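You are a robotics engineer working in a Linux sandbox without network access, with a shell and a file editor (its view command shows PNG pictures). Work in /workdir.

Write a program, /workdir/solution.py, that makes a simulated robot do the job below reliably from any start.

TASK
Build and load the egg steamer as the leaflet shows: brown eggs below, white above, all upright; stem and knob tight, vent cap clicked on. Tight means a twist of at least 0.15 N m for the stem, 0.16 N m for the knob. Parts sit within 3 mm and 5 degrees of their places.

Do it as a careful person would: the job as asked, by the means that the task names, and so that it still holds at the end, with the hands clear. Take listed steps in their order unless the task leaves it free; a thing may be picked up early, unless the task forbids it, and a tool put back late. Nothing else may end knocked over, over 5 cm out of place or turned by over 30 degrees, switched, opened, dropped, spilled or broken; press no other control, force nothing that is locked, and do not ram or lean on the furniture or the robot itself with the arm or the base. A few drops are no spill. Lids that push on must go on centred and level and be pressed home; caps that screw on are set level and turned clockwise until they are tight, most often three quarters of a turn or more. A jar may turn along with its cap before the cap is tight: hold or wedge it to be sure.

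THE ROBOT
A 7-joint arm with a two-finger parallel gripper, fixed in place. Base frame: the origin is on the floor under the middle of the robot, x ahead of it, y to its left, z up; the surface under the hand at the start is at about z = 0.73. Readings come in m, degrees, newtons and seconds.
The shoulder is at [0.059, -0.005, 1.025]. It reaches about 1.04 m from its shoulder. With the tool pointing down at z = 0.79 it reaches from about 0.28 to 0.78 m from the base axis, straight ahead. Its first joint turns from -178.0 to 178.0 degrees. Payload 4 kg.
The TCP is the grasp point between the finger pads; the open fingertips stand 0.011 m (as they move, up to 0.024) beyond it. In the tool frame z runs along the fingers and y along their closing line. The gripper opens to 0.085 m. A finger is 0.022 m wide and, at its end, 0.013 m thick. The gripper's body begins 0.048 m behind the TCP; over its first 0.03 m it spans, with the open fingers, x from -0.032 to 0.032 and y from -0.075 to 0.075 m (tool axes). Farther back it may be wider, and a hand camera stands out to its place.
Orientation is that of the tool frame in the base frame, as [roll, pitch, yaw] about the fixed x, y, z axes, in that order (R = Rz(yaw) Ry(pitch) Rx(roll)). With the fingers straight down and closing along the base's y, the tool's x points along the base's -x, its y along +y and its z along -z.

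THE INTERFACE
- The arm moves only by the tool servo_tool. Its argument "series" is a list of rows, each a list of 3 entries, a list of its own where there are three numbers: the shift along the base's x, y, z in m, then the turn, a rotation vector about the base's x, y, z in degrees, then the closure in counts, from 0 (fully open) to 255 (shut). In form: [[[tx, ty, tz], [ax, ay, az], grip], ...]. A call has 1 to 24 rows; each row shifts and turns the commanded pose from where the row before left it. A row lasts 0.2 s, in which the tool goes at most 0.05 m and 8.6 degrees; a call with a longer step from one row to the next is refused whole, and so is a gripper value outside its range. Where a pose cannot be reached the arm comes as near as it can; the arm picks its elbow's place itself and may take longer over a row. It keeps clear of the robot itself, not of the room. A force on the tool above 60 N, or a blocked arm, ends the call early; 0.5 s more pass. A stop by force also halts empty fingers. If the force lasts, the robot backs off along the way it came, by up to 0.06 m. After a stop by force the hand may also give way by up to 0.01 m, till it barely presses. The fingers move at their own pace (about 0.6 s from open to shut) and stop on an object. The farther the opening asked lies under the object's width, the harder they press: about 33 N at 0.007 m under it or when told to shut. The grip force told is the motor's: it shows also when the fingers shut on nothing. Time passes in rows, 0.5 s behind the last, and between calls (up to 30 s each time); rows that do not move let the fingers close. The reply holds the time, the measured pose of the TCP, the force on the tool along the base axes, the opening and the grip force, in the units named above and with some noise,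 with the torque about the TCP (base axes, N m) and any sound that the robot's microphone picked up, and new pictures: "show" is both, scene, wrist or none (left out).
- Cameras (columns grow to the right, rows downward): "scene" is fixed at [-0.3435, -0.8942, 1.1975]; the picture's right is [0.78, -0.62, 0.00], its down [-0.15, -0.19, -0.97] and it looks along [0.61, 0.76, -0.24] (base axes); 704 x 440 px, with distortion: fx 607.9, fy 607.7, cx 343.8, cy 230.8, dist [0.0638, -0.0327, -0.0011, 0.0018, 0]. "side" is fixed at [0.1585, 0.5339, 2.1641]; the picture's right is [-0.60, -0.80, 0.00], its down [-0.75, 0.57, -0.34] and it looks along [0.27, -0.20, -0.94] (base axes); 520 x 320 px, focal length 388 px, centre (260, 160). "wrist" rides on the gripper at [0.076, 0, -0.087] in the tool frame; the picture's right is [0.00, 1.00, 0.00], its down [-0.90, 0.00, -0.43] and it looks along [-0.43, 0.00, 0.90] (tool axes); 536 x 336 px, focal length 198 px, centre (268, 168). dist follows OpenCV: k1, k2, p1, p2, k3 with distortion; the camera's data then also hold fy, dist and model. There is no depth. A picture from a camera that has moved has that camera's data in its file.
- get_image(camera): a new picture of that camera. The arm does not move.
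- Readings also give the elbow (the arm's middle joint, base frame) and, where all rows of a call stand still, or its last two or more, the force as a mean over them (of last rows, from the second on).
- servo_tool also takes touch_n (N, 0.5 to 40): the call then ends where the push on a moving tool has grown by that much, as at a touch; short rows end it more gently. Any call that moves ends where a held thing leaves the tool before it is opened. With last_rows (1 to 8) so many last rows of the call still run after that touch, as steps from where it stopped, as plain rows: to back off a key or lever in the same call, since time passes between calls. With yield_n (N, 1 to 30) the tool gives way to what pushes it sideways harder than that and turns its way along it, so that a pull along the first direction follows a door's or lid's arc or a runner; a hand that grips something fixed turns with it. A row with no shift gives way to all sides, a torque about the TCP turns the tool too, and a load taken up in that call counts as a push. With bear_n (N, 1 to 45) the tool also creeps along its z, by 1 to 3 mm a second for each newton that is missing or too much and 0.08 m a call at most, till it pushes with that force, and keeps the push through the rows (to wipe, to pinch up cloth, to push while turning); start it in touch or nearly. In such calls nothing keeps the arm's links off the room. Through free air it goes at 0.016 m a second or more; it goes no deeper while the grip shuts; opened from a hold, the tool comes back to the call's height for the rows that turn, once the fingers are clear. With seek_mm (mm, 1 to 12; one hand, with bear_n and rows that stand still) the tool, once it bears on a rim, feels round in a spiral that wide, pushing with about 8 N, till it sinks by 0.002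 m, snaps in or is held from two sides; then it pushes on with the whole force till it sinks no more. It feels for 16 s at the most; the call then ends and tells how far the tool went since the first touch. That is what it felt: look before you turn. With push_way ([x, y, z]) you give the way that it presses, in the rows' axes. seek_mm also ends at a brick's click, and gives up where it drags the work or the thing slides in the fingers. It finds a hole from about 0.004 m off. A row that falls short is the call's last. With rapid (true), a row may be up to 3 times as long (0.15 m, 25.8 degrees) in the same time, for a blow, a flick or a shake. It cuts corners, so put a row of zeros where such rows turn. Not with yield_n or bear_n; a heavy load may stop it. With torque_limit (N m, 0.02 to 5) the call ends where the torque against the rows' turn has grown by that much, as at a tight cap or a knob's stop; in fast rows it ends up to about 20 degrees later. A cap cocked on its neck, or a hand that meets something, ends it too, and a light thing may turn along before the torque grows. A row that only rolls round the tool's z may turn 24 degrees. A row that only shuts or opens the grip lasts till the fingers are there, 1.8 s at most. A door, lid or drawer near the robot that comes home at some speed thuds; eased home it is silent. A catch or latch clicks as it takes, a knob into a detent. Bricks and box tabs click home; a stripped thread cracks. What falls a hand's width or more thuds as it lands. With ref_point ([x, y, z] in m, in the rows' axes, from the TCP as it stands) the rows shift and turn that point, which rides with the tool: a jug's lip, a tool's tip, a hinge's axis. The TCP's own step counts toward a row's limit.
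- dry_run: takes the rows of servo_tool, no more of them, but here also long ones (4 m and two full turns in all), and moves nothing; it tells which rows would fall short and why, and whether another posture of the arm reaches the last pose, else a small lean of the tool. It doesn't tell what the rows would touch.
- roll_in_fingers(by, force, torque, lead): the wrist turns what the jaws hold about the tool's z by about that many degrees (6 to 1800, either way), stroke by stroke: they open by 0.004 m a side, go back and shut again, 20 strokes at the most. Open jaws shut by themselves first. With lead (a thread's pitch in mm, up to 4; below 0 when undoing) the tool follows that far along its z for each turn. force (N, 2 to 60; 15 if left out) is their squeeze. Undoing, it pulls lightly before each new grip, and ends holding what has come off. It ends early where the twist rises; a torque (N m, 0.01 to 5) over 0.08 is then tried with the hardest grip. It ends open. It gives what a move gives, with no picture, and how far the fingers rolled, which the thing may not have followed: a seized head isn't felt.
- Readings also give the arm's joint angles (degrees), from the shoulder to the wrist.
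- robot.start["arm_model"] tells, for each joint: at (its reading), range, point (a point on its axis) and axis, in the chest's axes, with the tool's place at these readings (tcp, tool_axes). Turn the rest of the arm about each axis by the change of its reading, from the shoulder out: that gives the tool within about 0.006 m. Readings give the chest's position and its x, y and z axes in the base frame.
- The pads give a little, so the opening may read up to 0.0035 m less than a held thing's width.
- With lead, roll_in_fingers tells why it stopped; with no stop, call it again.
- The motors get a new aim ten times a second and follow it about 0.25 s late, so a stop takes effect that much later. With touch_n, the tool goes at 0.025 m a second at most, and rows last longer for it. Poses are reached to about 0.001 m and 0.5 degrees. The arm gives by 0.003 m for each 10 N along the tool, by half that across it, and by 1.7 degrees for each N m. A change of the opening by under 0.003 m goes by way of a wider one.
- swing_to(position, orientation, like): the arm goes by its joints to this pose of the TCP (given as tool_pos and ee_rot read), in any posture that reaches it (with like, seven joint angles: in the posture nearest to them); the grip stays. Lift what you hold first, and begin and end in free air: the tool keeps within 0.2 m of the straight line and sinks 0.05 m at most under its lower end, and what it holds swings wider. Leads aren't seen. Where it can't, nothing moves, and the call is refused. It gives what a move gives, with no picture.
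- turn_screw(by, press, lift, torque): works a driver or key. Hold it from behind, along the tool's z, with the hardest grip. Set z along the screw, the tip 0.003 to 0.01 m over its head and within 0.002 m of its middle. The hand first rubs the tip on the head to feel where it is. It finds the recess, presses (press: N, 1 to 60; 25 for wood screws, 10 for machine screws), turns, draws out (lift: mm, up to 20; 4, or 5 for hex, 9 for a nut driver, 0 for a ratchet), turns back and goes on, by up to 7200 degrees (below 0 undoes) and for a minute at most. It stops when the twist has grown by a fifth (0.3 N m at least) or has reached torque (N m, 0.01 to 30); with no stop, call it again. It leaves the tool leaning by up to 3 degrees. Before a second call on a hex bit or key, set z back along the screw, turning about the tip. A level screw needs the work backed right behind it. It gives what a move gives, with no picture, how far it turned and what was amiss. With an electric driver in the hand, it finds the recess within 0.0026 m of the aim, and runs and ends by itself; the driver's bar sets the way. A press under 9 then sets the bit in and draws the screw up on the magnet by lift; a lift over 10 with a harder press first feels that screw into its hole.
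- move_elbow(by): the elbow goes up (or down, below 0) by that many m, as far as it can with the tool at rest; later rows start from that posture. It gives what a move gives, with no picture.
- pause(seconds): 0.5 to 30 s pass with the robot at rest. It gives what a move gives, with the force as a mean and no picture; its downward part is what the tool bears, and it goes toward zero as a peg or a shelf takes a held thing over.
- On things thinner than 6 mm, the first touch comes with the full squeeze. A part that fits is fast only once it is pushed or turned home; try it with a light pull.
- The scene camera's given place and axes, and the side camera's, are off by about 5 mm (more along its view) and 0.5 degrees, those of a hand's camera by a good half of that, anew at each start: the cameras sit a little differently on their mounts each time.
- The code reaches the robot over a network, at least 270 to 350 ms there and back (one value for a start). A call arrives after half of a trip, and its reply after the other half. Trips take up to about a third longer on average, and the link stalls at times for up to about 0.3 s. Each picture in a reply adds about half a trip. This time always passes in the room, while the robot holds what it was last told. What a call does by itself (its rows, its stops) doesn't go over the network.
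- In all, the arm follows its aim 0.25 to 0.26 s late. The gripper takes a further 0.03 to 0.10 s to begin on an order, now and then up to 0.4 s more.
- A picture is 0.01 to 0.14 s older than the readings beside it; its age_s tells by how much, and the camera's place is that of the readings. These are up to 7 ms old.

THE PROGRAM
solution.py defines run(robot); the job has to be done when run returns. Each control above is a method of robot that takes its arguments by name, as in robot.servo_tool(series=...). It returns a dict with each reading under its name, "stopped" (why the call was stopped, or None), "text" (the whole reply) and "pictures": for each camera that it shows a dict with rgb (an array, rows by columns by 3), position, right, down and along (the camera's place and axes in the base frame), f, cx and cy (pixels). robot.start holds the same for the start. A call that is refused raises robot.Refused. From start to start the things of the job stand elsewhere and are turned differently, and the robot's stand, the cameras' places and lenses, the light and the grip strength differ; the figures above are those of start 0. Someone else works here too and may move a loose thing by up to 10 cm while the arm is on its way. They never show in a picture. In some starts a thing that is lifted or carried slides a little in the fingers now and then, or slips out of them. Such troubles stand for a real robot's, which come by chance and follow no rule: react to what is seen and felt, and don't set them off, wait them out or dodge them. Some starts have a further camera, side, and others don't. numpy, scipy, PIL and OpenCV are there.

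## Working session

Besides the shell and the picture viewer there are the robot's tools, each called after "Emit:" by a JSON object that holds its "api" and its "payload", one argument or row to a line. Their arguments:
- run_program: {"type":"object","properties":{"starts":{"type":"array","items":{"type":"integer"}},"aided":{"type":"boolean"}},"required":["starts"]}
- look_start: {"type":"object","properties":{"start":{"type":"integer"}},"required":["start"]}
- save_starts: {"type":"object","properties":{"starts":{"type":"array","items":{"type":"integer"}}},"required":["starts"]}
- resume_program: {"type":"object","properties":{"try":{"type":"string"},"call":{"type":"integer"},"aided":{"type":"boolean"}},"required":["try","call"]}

Start 0 reads:
t: 0.0
tool_pos: [0.4991, 0.1197, 1.0511]
ee_rot: [-180.0, 0.1, 180.0]
contact_force: [-0.1, 0.5, 1.1]
moment: [0.03, 0.01, -0.03]
width: 0.0854
finger_force: 0.0
joint angles: [-14.0, 26.8, -46.7, 79.3, 19.4, 81.9, 147.8]
elbow: [0.2388, -0.0505, 1.4021]
chest position: [0.0001, 0.0001, 1.0249]
chest axes: [[1.0, 0.0, 0.0], [0.0, 1.0, 0.0], [0.0, 0.0, 1.0]]
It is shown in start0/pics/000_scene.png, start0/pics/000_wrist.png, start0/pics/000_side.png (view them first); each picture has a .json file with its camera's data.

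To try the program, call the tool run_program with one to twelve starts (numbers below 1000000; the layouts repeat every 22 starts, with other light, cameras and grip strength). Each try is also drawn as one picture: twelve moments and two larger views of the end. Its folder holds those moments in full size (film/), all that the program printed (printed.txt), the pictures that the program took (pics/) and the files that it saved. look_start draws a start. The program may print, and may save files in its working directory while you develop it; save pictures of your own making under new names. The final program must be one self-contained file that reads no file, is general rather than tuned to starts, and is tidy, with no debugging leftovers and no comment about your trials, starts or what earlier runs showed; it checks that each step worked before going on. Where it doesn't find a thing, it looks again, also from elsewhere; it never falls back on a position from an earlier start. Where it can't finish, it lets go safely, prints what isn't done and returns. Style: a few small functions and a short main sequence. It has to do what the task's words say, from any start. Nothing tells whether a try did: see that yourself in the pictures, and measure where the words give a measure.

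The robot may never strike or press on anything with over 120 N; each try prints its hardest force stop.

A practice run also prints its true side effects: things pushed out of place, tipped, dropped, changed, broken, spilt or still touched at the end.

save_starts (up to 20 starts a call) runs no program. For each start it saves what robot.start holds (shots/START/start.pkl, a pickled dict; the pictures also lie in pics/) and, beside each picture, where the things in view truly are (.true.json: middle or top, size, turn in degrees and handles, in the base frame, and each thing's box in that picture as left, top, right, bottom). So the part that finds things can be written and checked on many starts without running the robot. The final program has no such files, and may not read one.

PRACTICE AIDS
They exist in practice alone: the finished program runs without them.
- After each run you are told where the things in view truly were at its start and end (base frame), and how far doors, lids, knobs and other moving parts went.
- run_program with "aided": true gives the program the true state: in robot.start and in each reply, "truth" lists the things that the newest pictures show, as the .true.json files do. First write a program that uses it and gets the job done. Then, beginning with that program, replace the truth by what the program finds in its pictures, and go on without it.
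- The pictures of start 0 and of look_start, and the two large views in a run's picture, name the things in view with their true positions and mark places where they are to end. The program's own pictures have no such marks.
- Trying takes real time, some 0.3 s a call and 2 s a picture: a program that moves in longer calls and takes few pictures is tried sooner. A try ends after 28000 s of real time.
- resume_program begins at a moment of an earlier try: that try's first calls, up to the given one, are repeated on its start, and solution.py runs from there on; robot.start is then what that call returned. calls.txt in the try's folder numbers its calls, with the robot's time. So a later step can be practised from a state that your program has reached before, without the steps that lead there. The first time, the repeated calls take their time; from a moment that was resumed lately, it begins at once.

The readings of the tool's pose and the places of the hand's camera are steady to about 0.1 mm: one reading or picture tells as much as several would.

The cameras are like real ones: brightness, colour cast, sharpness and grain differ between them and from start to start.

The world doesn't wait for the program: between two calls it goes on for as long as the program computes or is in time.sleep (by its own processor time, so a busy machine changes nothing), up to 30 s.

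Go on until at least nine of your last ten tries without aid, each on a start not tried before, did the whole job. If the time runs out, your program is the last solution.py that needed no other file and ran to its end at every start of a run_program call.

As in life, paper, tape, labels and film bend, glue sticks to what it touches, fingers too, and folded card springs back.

```bash
cd /workdir; ls -laR . | head -50; cat start0/pics/*.json; nproc; free -g; python3 -c "import cv2, scipy, numpy; print(cv2.__version__, scipy.__version__, numpy.__version__)"; python3 --version; pip list 2>/dev/null
```

```text
.:
total 16
drwxr-xr-x  4 agent agent 4096 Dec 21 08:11 .
drwxr-xr-x 22 root  root  4096 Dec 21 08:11 ..
drwxr-xr-x  2 agent agent 4096 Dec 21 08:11 pics
drwxr-xr-x  3 agent agent 4096 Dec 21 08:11 start0

./pics:
total 8
drwxr-xr-x 2 agent agent 4096 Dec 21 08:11 .
drwxr-xr-x 4 agent agent 4096 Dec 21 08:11 ..

./start0:
total 12
drwxr-xr-x 3 agent agent 4096 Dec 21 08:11 .
drwxr-xr-x 4 agent agent 4096 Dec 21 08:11 ..
drwxr-xr-x 2 agent agent 4096 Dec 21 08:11 pics

./start0/pics:
total 900
drwxr-xr-x 2 agent agent   4096 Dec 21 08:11 .
drwxr-xr-x 3 agent agent   4096 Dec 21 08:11 ..
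-rw-r--r-- 1 agent agent    278 Jan  1  1970 000_scene.json
-rw-r--r-- 1 agent agent 366862 Jan  1  1970 000_scene.png
-rw-r--r-- 1 agent agent    199 Jan  1  1970 000_side.json
-rw-r--r-- 1 agent agent 266820 Jan  1  1970 000_side.png
-rw-r--r-- 1 agent agent    193 Jan  1  1970 000_wrist.json
-rw-r--r-- 1 agent agent 258960 Jan  1  1970 000_wrist.png
{"position": [-0.3435, -0.8942, 1.1975], "right": [0.7818, -0.6236, 0.0], "down": [-0.1487, -0.1864, -0.9712], "along": [0.6056, 0.7592, -0.2384], "f": 607.9, "cx": 343.8, "cy": 230.8, "fy": 607.7, "dist": [0.0638, -0.0327, -0.0011, 0.0018, 0], "model": "radial", "age_s": 0.03}{"position": [0.1585, 0.5339, 2.1641], "right": [-0.6029, -0.7978, 0.0], "down": [-0.7513, 0.5678, -0.3364], "along": [0.2683, -0.2028, -0.9417], "f": 388.4, "cx": 260.0, "cy": 160.0, "age_s": 0.035}{"position": [0.4232, 0.1197, 1.1378], "right": [0.0003, 1.0, 0.0002], "down": [0.9023, -0.0004, 0.4312], "along": [0.4312, -0.0, -0.9023], "f": 198.3, "cx": 268.0, "cy": 168.0, "age_s": 0.031}2
               total        used        free      shared  buff/cache   available
Mem:               3           0           3           0           0           3
Swap:              0           0           0
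4.12.0 1.16.1 2.3.5
Python 3.13.15
```

View /workdir/start0/pics/000_scene.png

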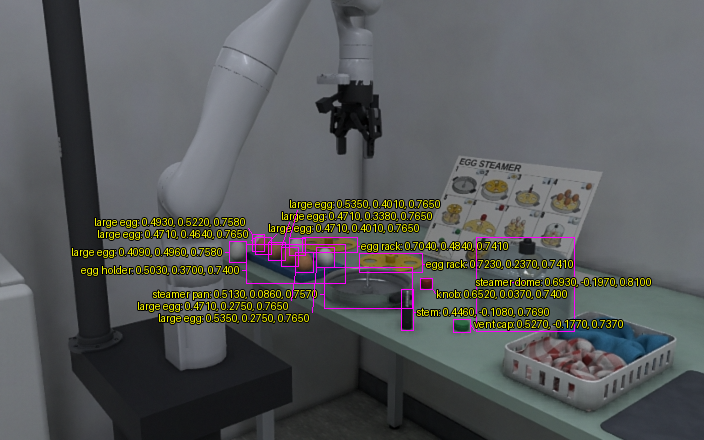

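View /workdir/start0/pics/000_wrist.png

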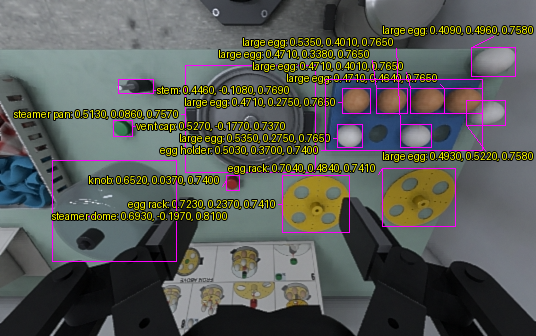

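View /workdir/start0/pics/000_side.png

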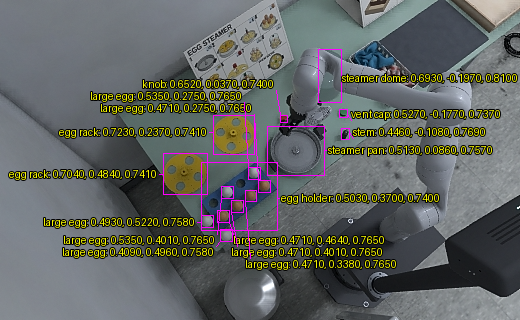

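Emit:
{"api": "save_starts", "payload": {
  "starts": [0,1,2,3,4,5,6,7,8,9,10,11]
}}

```text
shots/0: start.pkl, pics/000_scene.true.json, pics/000_wrist.true.json, pics/000_side.true.json
shots/1: start.pkl, pics/000_scene.true.json, pics/000_wrist.true.json, pics/000_side.true.json
shots/2: start.pkl, pics/000_scene.true.json, pics/000_wrist.true.json, pics/000_side.true.json
shots/3: start.pkl, pics/000_scene.true.json, pics/000_wrist.true.json, pics/000_side.true.json
shots/4: start.pkl, pics/000_scene.true.json, pics/000_wrist.true.json, pics/000_side.true.json
shots/5: start.pkl, pics/000_scene.true.json, pics/000_wrist.true.json, pics/000_side.true.json
shots/6: start.pkl, pics/000_scene.true.json, pics/000_wrist.true.json, pics/000_side.true.json
shots/7: start.pkl, pics/000_scene.true.json, pics/000_wrist.true.json, pics/000_side.true.json
shots/8: start.pkl, pics/000_scene.true.json, pics/000_wrist.true.json, pics/000_side.true.json
shots/9: start.pkl, pics/000_scene.true.json, pics/000_wrist.true.json, pics/000_side.true.json
shots/10: start.pkl, pics/000_scene.true.json, pics/000_wrist.true.json, pics/000_side.true.json
shots/11: start.pkl, pics/000_scene.true.json, pics/000_wrist.true.json, pics/000_side.true.json
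```

```bash
cd /workdir; ls -R shots/0; cat shots/0/pics/000_wrist.true.json; echo; python3 -c "
import pickle
d=pickle.load(open('shots/0/start.pkl','rb'))
for k,v in d.items():
    if k=='pictures':
        for c,p in v.items(): print(c,{a:(b if a!='rgb' else b.shape) for a,b in p.items()})
    else: print(k,':',v)
"
```

```text
shots/0:
pics
start.pkl

shots/0/pics:
000_scene.json
000_scene.png
000_scene.true.json
000_side.json
000_side.png
000_side.true.json
000_wrist.json
000_wrist.png
000_wrist.true.json
{"time_s": 0.0, "things": [{"name": "steamer pan", "centre": [0.513, 0.086, 0.757], "size": [0.244, 0.196, 0.054], "yaw": -91.0, "tilt": 0, "foot_top_z": [0.73, 0.784], "box": [185, 65, 315, 172]}, {"name": "egg rack", "centre": [0.704, 0.484, 0.741], "size": [0.168, 0.168, 0.022], "yaw": 83.0, "tilt": 0, "foot_top_z": [0.73, 0.752], "box": [382, 168, 455, 226]}, {"name": "egg rack", "centre": [0.723, 0.237, 0.741], "size": [0.168, 0.168, 0.022], "yaw": -92.0, "tilt": 0, "foot_top_z": [0.73, 0.752], "box": [282, 175, 349, 232]}, {"name": "large egg", "centre": [0.471, 0.464, 0.765], "size": [0.043, 0.043, 0.056], "yaw": -90.0, "tilt": 0, "foot_top_z": [0.737, 0.793], "box": [444, 88, 482, 113]}, {"name": "large egg", "centre": [0.471, 0.401, 0.765], "size": [0.043, 0.043, 0.056], "yaw": -90.0, "tilt": 0, "foot_top_z": [0.737, 0.793], "box": [410, 88, 444, 113]}, {"name": "large egg", "centre": [0.471, 0.338, 0.765], "size": [0.043, 0.043, 0.056], "yaw": -90.0, "tilt": 0, "foot_top_z": [0.737, 0.793], "box": [376, 88, 407, 113]}, {"name": "large egg", "centre": [0.471, 0.275, 0.765], "size": [0.043, 0.043, 0.056], "yaw": -90.0, "tilt": 0, "foot_top_z": [0.737, 0.793], "box": [342, 88, 370, 113]}, {"name": "large egg", "centre": [0.493, 0.522, 0.758], "size": [0.043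, 0.043, 0.056], "yaw": -179.0, "tilt": 0, "foot_top_z": [0.73, 0.786], "box": [466, 100, 505, 125]}, {"name": "large egg", "centre": [0.535, 0.401, 0.765], "size": [0.043, 0.043, 0.056], "yaw": -90.0, "tilt": 0, "foot_top_z": [0.737, 0.793], "box": [400, 124, 431, 147]}, {"name": "large egg", "centre": [0.409, 0.496, 0.758], "size": [0.043, 0.043, 0.056], "yaw": 82.0, "tilt": 0, "foot_top_z": [0.73, 0.786], "box": [471, 47, 515, 76]}, {"name": "large egg", "centre": [0.535, 0.275, 0.765], "size": [0.043, 0.043, 0.056], "yaw": -90.0, "tilt": 0, "foot_top_z": [0.737, 0.793], "box": [337, 124, 362, 147]}, {"name": "steamer dome", "centre": [0.693, -0.197, 0.81], "size": [0.184, 0.181, 0.16], "yaw": -113.0, "tilt": 0, "foot_top_z": [0.73, 0.89], "box": [52, 160, 176, 261]}, {"name": "stem", "centre": [0.446, -0.108, 0.769], "size": [0.022, 0.022, 0.078], "yaw": -54.0, "tilt": 0, "foot_top_z": [0.73, 0.808], "box": [118, 79, 153, 93]}, {"name": "knob", "centre": [0.652, 0.037, 0.74], "size": [0.028, 0.028, 0.021], "yaw": -69.0, "tilt": 0, "foot_top_z": [0.73, 0.751], "box": [226, 175, 239, 190]}, {"name": "vent cap", "centre": [0.527, -0.177, 0.737], "size": [0.03, 0.03, 0.015], "yaw": 175.0, "tilt": 0, "foot_top_z": [0.73, 0.745], "box": [113, 120, 132, 136]}, {"name": "egg holder", "centre": [0.503, 0.37, 0.74], "size": [0.258, 0.134, 0.02], "yaw": -90.0, "tilt": 0, "foot_top_z": [0.73, 0.75], "box": [325, 79, 482, 150]}]}
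stopped : None
text : t: 0.0
tool_pos: [0.4991, 0.1197, 1.0511]
ee_rot: [-180.0, 0.1, 180.0]
contact_force: [-0.1, 0.5, 1.1]
moment: [0.03, 0.01, -0.03]
width: 0.0854
finger_force: 0.0
joint angles: [-14.0, 26.8, -46.7, 79.3, 19.4, 81.9, 147.8]
elbow: [0.2388, -0.0505, 1.4021]
chest position: [0.0001, 0.0001, 1.0249]
chest axes: [[1.0, 0.0, 0.0], [0.0, 1.0, 0.0], [0.0, 0.0, 1.0]]
t : 0.0
tool_pos : [0.4991, 0.1197, 1.0511]
ee_rot : [-180.0, 0.1, 180.0]
contact_force : [-0.1, 0.5, 1.1]
moment : [0.03, 0.01, -0.03]
width : 0.0854
finger_force : 0.0
joint angles : [-14.0, 26.8, -46.7, 79.3, 19.4, 81.9, 147.8]
elbow : [0.2388, -0.0505, 1.4021]
chest position : [0.0001, 0.0001, 1.0249]
chest axes : [[1.0, 0.0, 0.0], [0.0, 1.0, 0.0], [0.0, 0.0, 1.0]]
scene {'position': array([-0.3435, -0.8942,  1.1975]), 'right': array([ 0.7818, -0.6236,  0.    ]), 'down': array([-0.1487, -0.1864, -0.9712]), 'along': array([ 0.6056,  0.7592, -0.2384]), 'f': 607.9, 'cx': 343.8, 'cy': 230.8, 'fy': 607.7, 'dist': array([ 0.0638, -0.0327, -0.0011,  0.0018,  0.    ]), 'model': 'radial', 'age_s': 0.03, 'rgb': (440, 704, 3)}
wrist {'position': array([0.4232, 0.1197, 1.1378]), 'right': array([3.e-04, 1.e+00, 2.e-04]), 'down': array([ 9.023e-01, -4.000e-04,  4.312e-01]), 'along': array([ 0.4312, -0.    , -0.9023]), 'f': 198.3, 'cx': 268.0, 'cy': 168.0, 'age_s': 0.031, 'rgb': (336, 536, 3)}
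side {'position': array([0.1585, 0.5339, 2.1641]), 'right': array([-0.6029, -0.7978,  0.    ]), 'down': array([-0.7513,  0.5678, -0.3364]), 'along': array([ 0.2683, -0.2028, -0.9417]), 'f': 388.4, 'cx': 260.0, 'cy': 160.0, 'age_s': 0.035, 'rgb': (320, 520, 3)}
arm_model : {'at': [-14.02, 26.85, -46.71, 79.33, 19.38, 81.93, 147.75], 'range': [[-175.0, 175.0], [-126.0, 126.0], [-175.0, 175.0], [2.0, 145.0], [-175.0, 175.0], [-117.0, 117.0], [-175.0, 175.0]], 'point': [[0.06, 0.0, -0.1284], [0.0587, -0.0052, 0.0], [0.1493, -0.0344, 0.1877], [0.2386, -0.0522, 0.3775], [0.4102, 0.0631, 0.3506], [0.4989, 0.1192, 0.3359], [0.4989, 0.1195, 0.1684]], 'axis': [[0.0, 0.0, 1.0], [0.2423, 0.9702, 0.0], [-0.4382, 0.1094, -0.8922], [-0.4639, 0.8226, 0.3287], [-0.8377, -0.5281, 0.1391], [-0.5332, 0.846, 0.0001], [-0.001, -0.0008, 1.0]], 'slides': [False, False, False, False, False, False, False], 'tcp': [0.4991, 0.1196, 0.0264], 'tool_axes': [[-1.0, 0.0004, -0.001], [0.0004, 1.0, 0.0008], [0.001, 0.0008, -1.0]]}
```

```bash
cd /workdir; mkdir -p v; python3 -c "
import cv2,pickle,numpy as np
for c in ['scene','wrist','side']:
    im=cv2.imread(f'shots/0/pics/000_{c}.png')
    cv2.imwrite(f'v/{c}.png',cv2.resize(im,None,fx=2.5,fy=2.5,interpolation=cv2.INTER_CUBIC))
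im=cv2.imread('shots/0/pics/000_scene.png')
cv2.imwrite('v/leaf.png',cv2.resize(im[140:290,420:620],None,fx=7,fy=7,interpolation=cv2.INTER_CUBIC))
"
python3 - <<E
import json,glob
for s in range(12):
    T={}
    for c in ['scene','wrist','side']:
        for t in json.load(open(f'/workdir/shots/{s}/pics/000_{c}.true.json'))['things']:
            T[(t['name'],tuple(t['centre']))]=t
    print('==',s)
    for k in sorted(T): 
        t=T[k]; print('  ',t['name'],t['centre'],t['size'],t['yaw'],t['tilt'],t['foot_top_z'],{a:b for a,b in t.items() if a not in ('name','centre','size','yaw','tilt','foot_top_z','box')})
E
```

```text
== 0
   egg holder [0.503, 0.37, 0.74] [0.258, 0.134, 0.02] -90.0 0 [0.73, 0.75] {}
   egg rack [0.704, 0.484, 0.741] [0.168, 0.168, 0.022] 83.0 0 [0.73, 0.752] {}
   egg rack [0.723, 0.237, 0.741] [0.168, 0.168, 0.022] -92.0 0 [0.73, 0.752] {}
   knob [0.652, 0.037, 0.74] [0.028, 0.028, 0.021] -69.0 0 [0.73, 0.751] {}
   large egg [0.409, 0.496, 0.758] [0.043, 0.043, 0.056] 82.0 0 [0.73, 0.786] {}
   large egg [0.471, 0.275, 0.765] [0.043, 0.043, 0.056] -90.0 0 [0.737, 0.793] {}
   large egg [0.471, 0.338, 0.765] [0.043, 0.043, 0.056] -90.0 0 [0.737, 0.793] {}
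   large egg [0.471, 0.401, 0.765] [0.043, 0.043, 0.056] -90.0 0 [0.737, 0.793] {}
   large egg [0.471, 0.464, 0.765] [0.043, 0.043, 0.056] -90.0 0 [0.737, 0.793] {}
   large egg [0.493, 0.522, 0.758] [0.043, 0.043, 0.056] -179.0 0 [0.73, 0.786] {}
   large egg [0.535, 0.275, 0.765] [0.043, 0.043, 0.056] -90.0 0 [0.737, 0.793] {}
   large egg [0.535, 0.401, 0.765] [0.043, 0.043, 0.056] -90.0 0 [0.737, 0.793] {}
   steamer dome [0.693, -0.197, 0.81] [0.184, 0.181, 0.16] -113.0 0 [0.73, 0.89] {}
   steamer pan [0.513, 0.086, 0.757] [0.244, 0.196, 0.054] -91.0 0 [0.73, 0.784] {}
   stem [0.446, -0.108, 0.769] [0.022, 0.022, 0.078] -54.0 0 [0.73, 0.808] {}
   vent cap [0.527, -0.177, 0.737] [0.03, 0.03, 0.015] 175.0 0 [0.73, 0.745] {}
== 1
   egg rack [0.786, 0.233, 0.741] [0.168, 0.168, 0.022] -92.0 0 [0.73, 0.752] {}
   egg rack [0.816, 0.478, 0.741] [0.168, 0.168, 0.022] -30.0 0 [0.73, 0.752] {}
   knob [0.524, -0.058, 0.74] [0.028, 0.028, 0.021] -152.0 0 [0.73, 0.751] {}
   large egg [0.444, 0.53, 0.751] [0.043, 0.043, 0.056] 79.0 104 [0.72, 0.782] {}
   large egg [0.46, 0.45, 0.758] [0.043, 0.043, 0.056] -179.0 0 [0.73, 0.786] {}
   large egg [0.471, 0.588, 0.758] [0.043, 0.043, 0.056] -90.0 0 [0.73, 0.786] {}
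   large egg [0.539, 0.606, 0.758] [0.043, 0.043, 0.056] 113.0 0 [0.73, 0.786] {}
   large egg [0.541, 0.322, 0.765] [0.043, 0.043, 0.056] -96.0 0 [0.737, 0.793] {}
   large egg [0.548, 0.385, 0.765] [0.043, 0.043, 0.056] -96.0 0 [0.737, 0.793] {}
   large egg [0.611, 0.378, 0.765] [0.043, 0.043, 0.056] -96.0 0 [0.737, 0.793] {}
   large egg [0.641, 0.582, 0.758] [0.043, 0.043, 0.056] 0.0 0 [0.73, 0.786] {}
   steamer dome [0.71, -0.146, 0.81] [0.184, 0.181, 0.16] -7.0 0 [0.73, 0.89] {}
   steamer pan [0.563, 0.116, 0.757] [0.244, 0.196, 0.054] -94.0 0 [0.73, 0.784] {}
   stem [0.738, 0.008, 0.769] [0.022, 0.022, 0.078] -150.0 0 [0.73, 0.808] {}
   vent cap [0.555, -0.133, 0.737] [0.03, 0.03, 0.015] -52.0 0 [0.73, 0.745] {}
== 2
   egg holder [0.516, 0.354, 0.74] [0.258, 0.134, 0.02] -85.0 0 [0.73, 0.75] {}
   egg rack [0.713, 0.215, 0.741] [0.168, 0.168, 0.022] -90.0 0 [0.73, 0.752] {}
   egg rack [0.8, 0.421, 0.741] [0.168, 0.168, 0.022] -9.0 0 [0.73, 0.752] {}
   knob [0.404, 0.004, 0.74] [0.028, 0.028, 0.021] -89.0 0 [0.73, 0.751] {}
   large egg [0.392, 0.437, 0.758] [0.043, 0.043, 0.056] 167.0 0 [0.73, 0.786] {}
   large egg [0.411, 0.247, 0.758] [0.043, 0.043, 0.056] -96.0 0 [0.73, 0.786] {}
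   large egg [0.481, 0.382, 0.765] [0.043, 0.043, 0.056] -85.0 0 [0.737, 0.793] {}
   large egg [0.493, 0.257, 0.765] [0.043, 0.043, 0.056] -85.0 0 [0.737, 0.793] {}
   large egg [0.541, 0.527, 0.758] [0.043, 0.043, 0.056] -120.0 0 [0.73, 0.786] {}
   large egg [0.545, 0.388, 0.765] [0.043, 0.043, 0.056] -85.0 0 [0.737, 0.793] {}
   large egg [0.551, 0.325, 0.765] [0.043, 0.043, 0.056] -85.0 0 [0.737, 0.793] {}
   large egg [0.557, 0.263, 0.765] [0.043, 0.043, 0.056] -85.0 0 [0.737, 0.793] {}
   steamer dome [0.621, -0.185, 0.81] [0.184, 0.181, 0.16] -123.0 0 [0.73, 0.89] {}
   steamer pan [0.538, 0.08, 0.757] [0.244, 0.196, 0.054] -90.0 0 [0.73, 0.784] {}
   stem [0.441, -0.23, 0.769] [0.022, 0.022, 0.078] 34.0 0 [0.73, 0.808] {}
   vent cap [0.44, -0.124, 0.737] [0.03, 0.03, 0.015] 11.0 0 [0.73, 0.745] {}
== 3Traceback (most recent call last):
  File "<stdin>", line 9, in <module>
KeyError: 'size'
```

View /workdir/v/leaf.png

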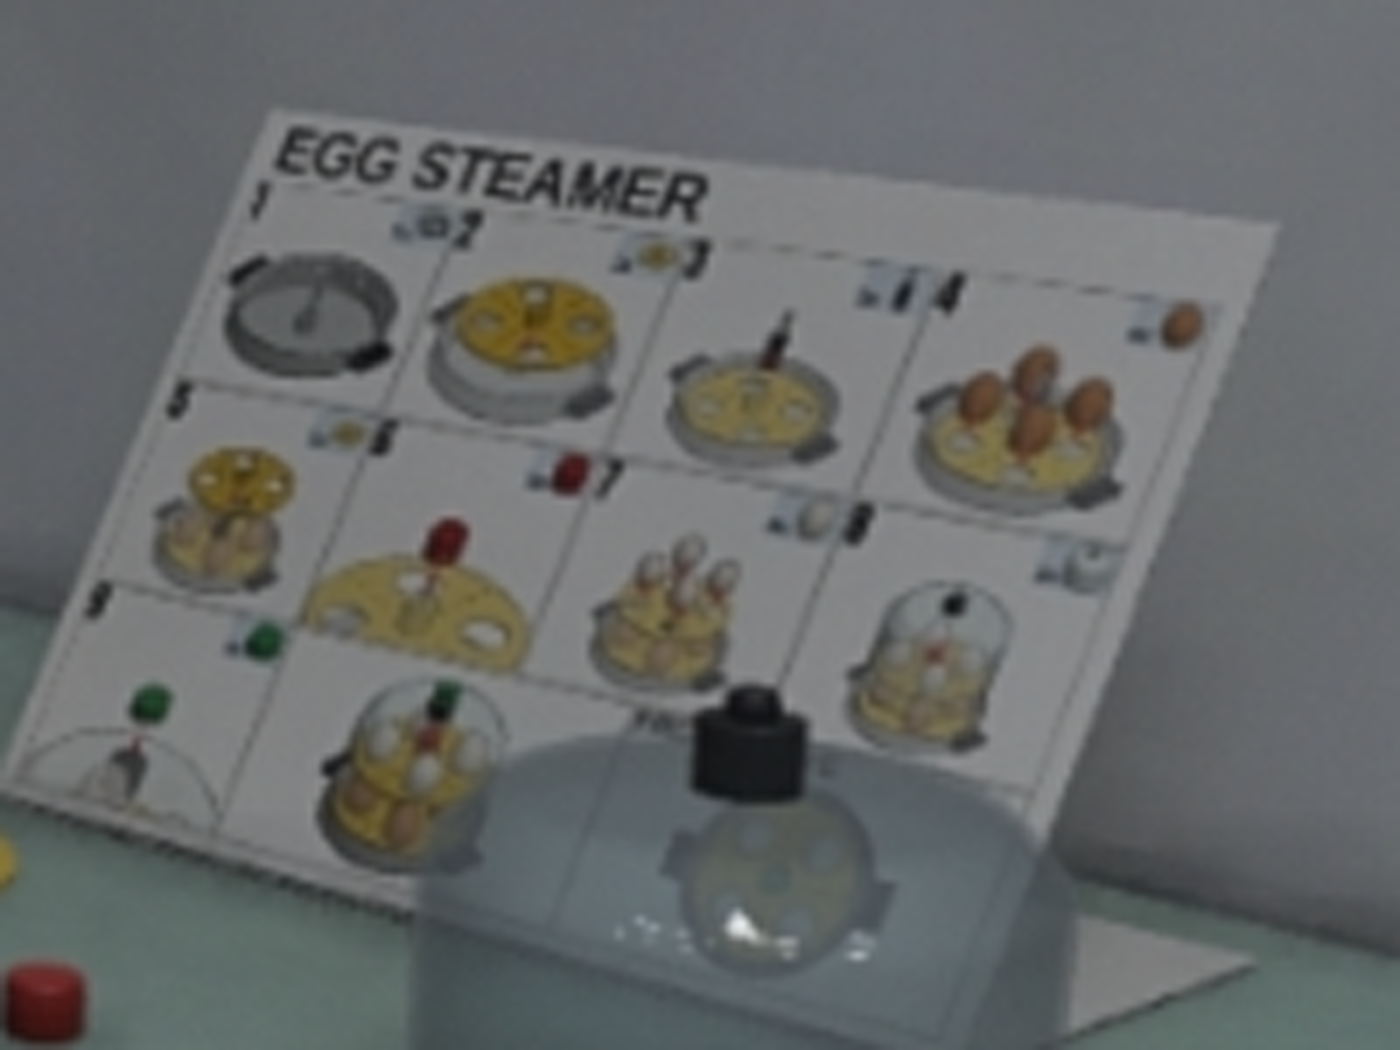

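View /workdir/v/wrist.png

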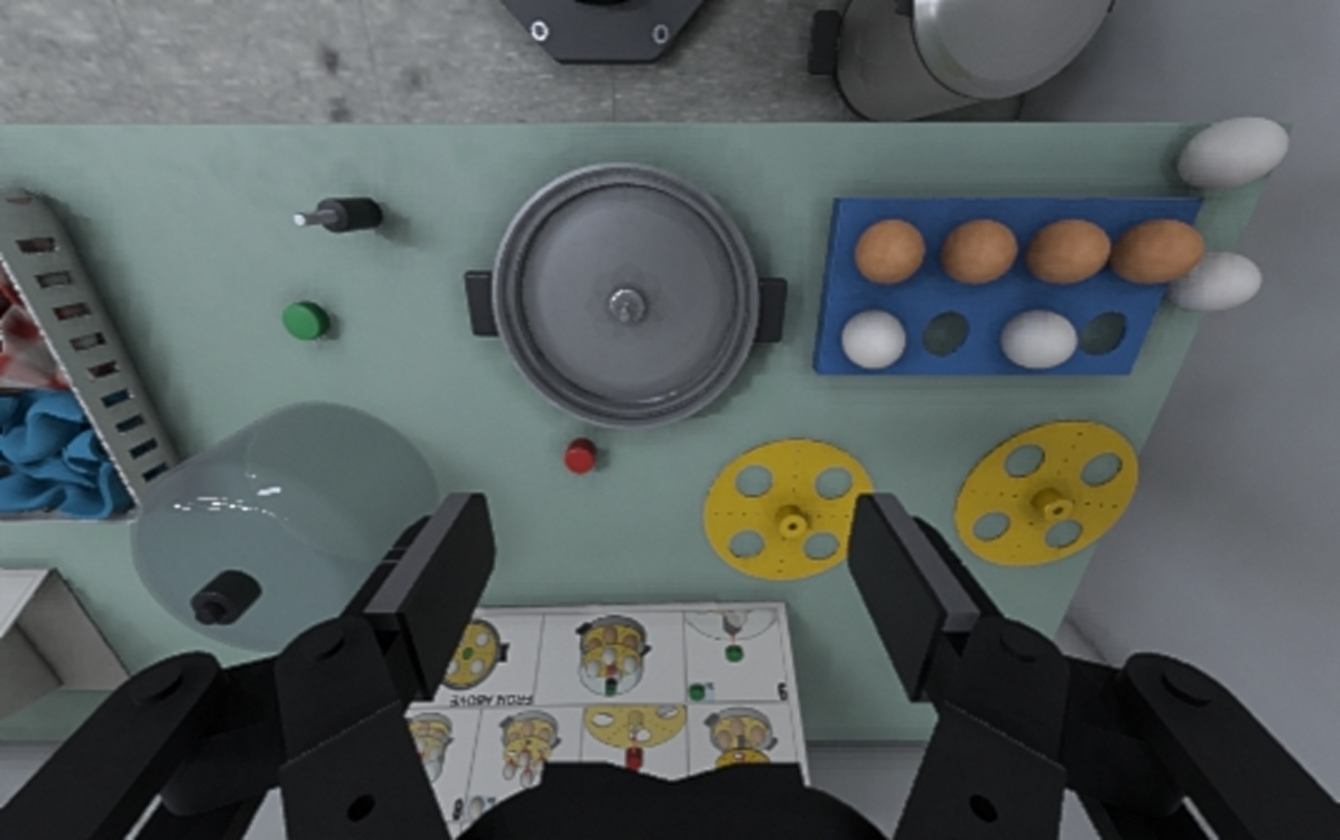

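View /workdir/v/scene.png

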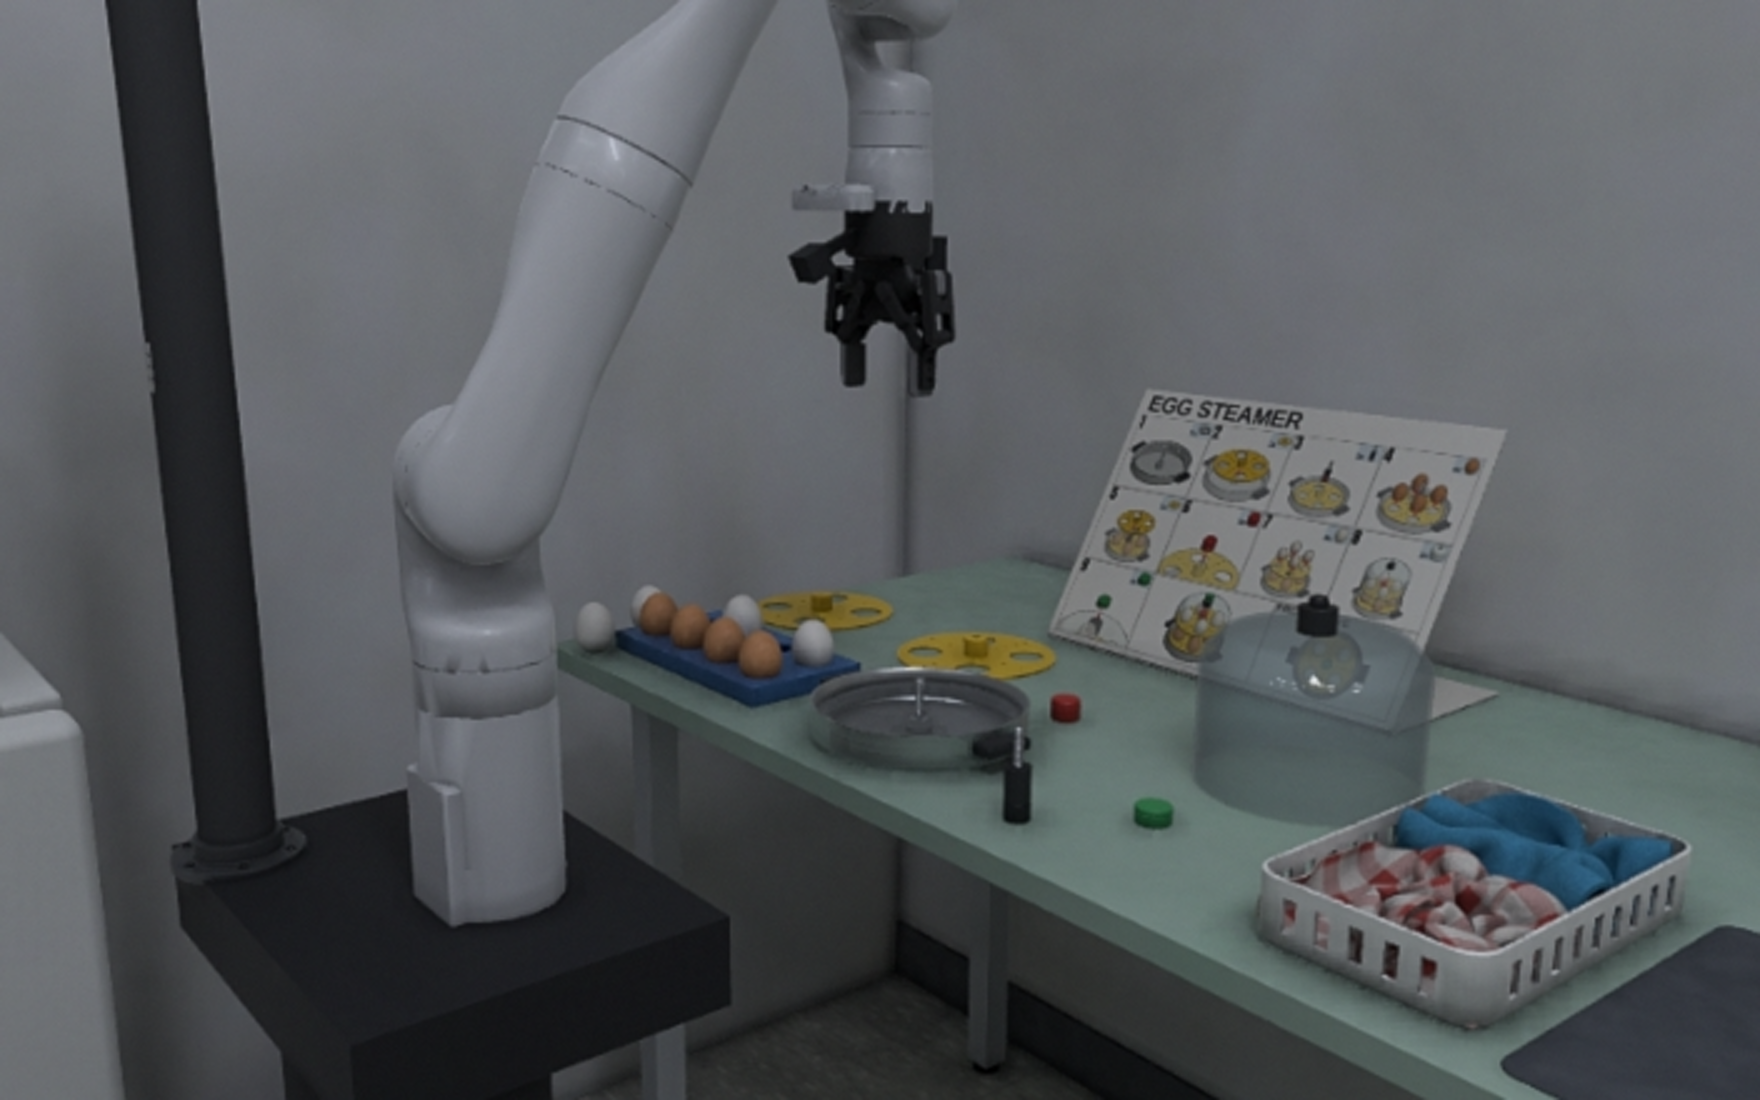

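Emit:
{"api": "save_starts", "payload": {
  "starts": [12,13,14,15,16,17,18,19,20,21]
}}

```text
shots/12: start.pkl, pics/000_scene.true.json, pics/000_wrist.true.json, pics/000_side.true.json
shots/13: start.pkl, pics/000_scene.true.json, pics/000_wrist.true.json, pics/000_side.true.json
shots/14: start.pkl, pics/000_scene.true.json, pics/000_wrist.true.json, pics/000_side.true.json
shots/15: start.pkl, pics/000_scene.true.json, pics/000_wrist.true.json, pics/000_side.true.json
shots/16: start.pkl, pics/000_scene.true.json, pics/000_wrist.true.json, pics/000_side.true.json
shots/17: start.pkl, pics/000_scene.true.json, pics/000_wrist.true.json, pics/000_side.true.json
shots/18: start.pkl, pics/000_scene.true.json, pics/000_wrist.true.json, pics/000_side.true.json
shots/19: start.pkl, pics/000_scene.true.json, pics/000_wrist.true.json, pics/000_side.true.json
shots/20: start.pkl, pics/000_scene.true.json, pics/000_wrist.true.json, pics/000_side.true.json
shots/21: start.pkl, pics/000_scene.true.json, pics/000_wrist.true.json, pics/000_side.true.json
```

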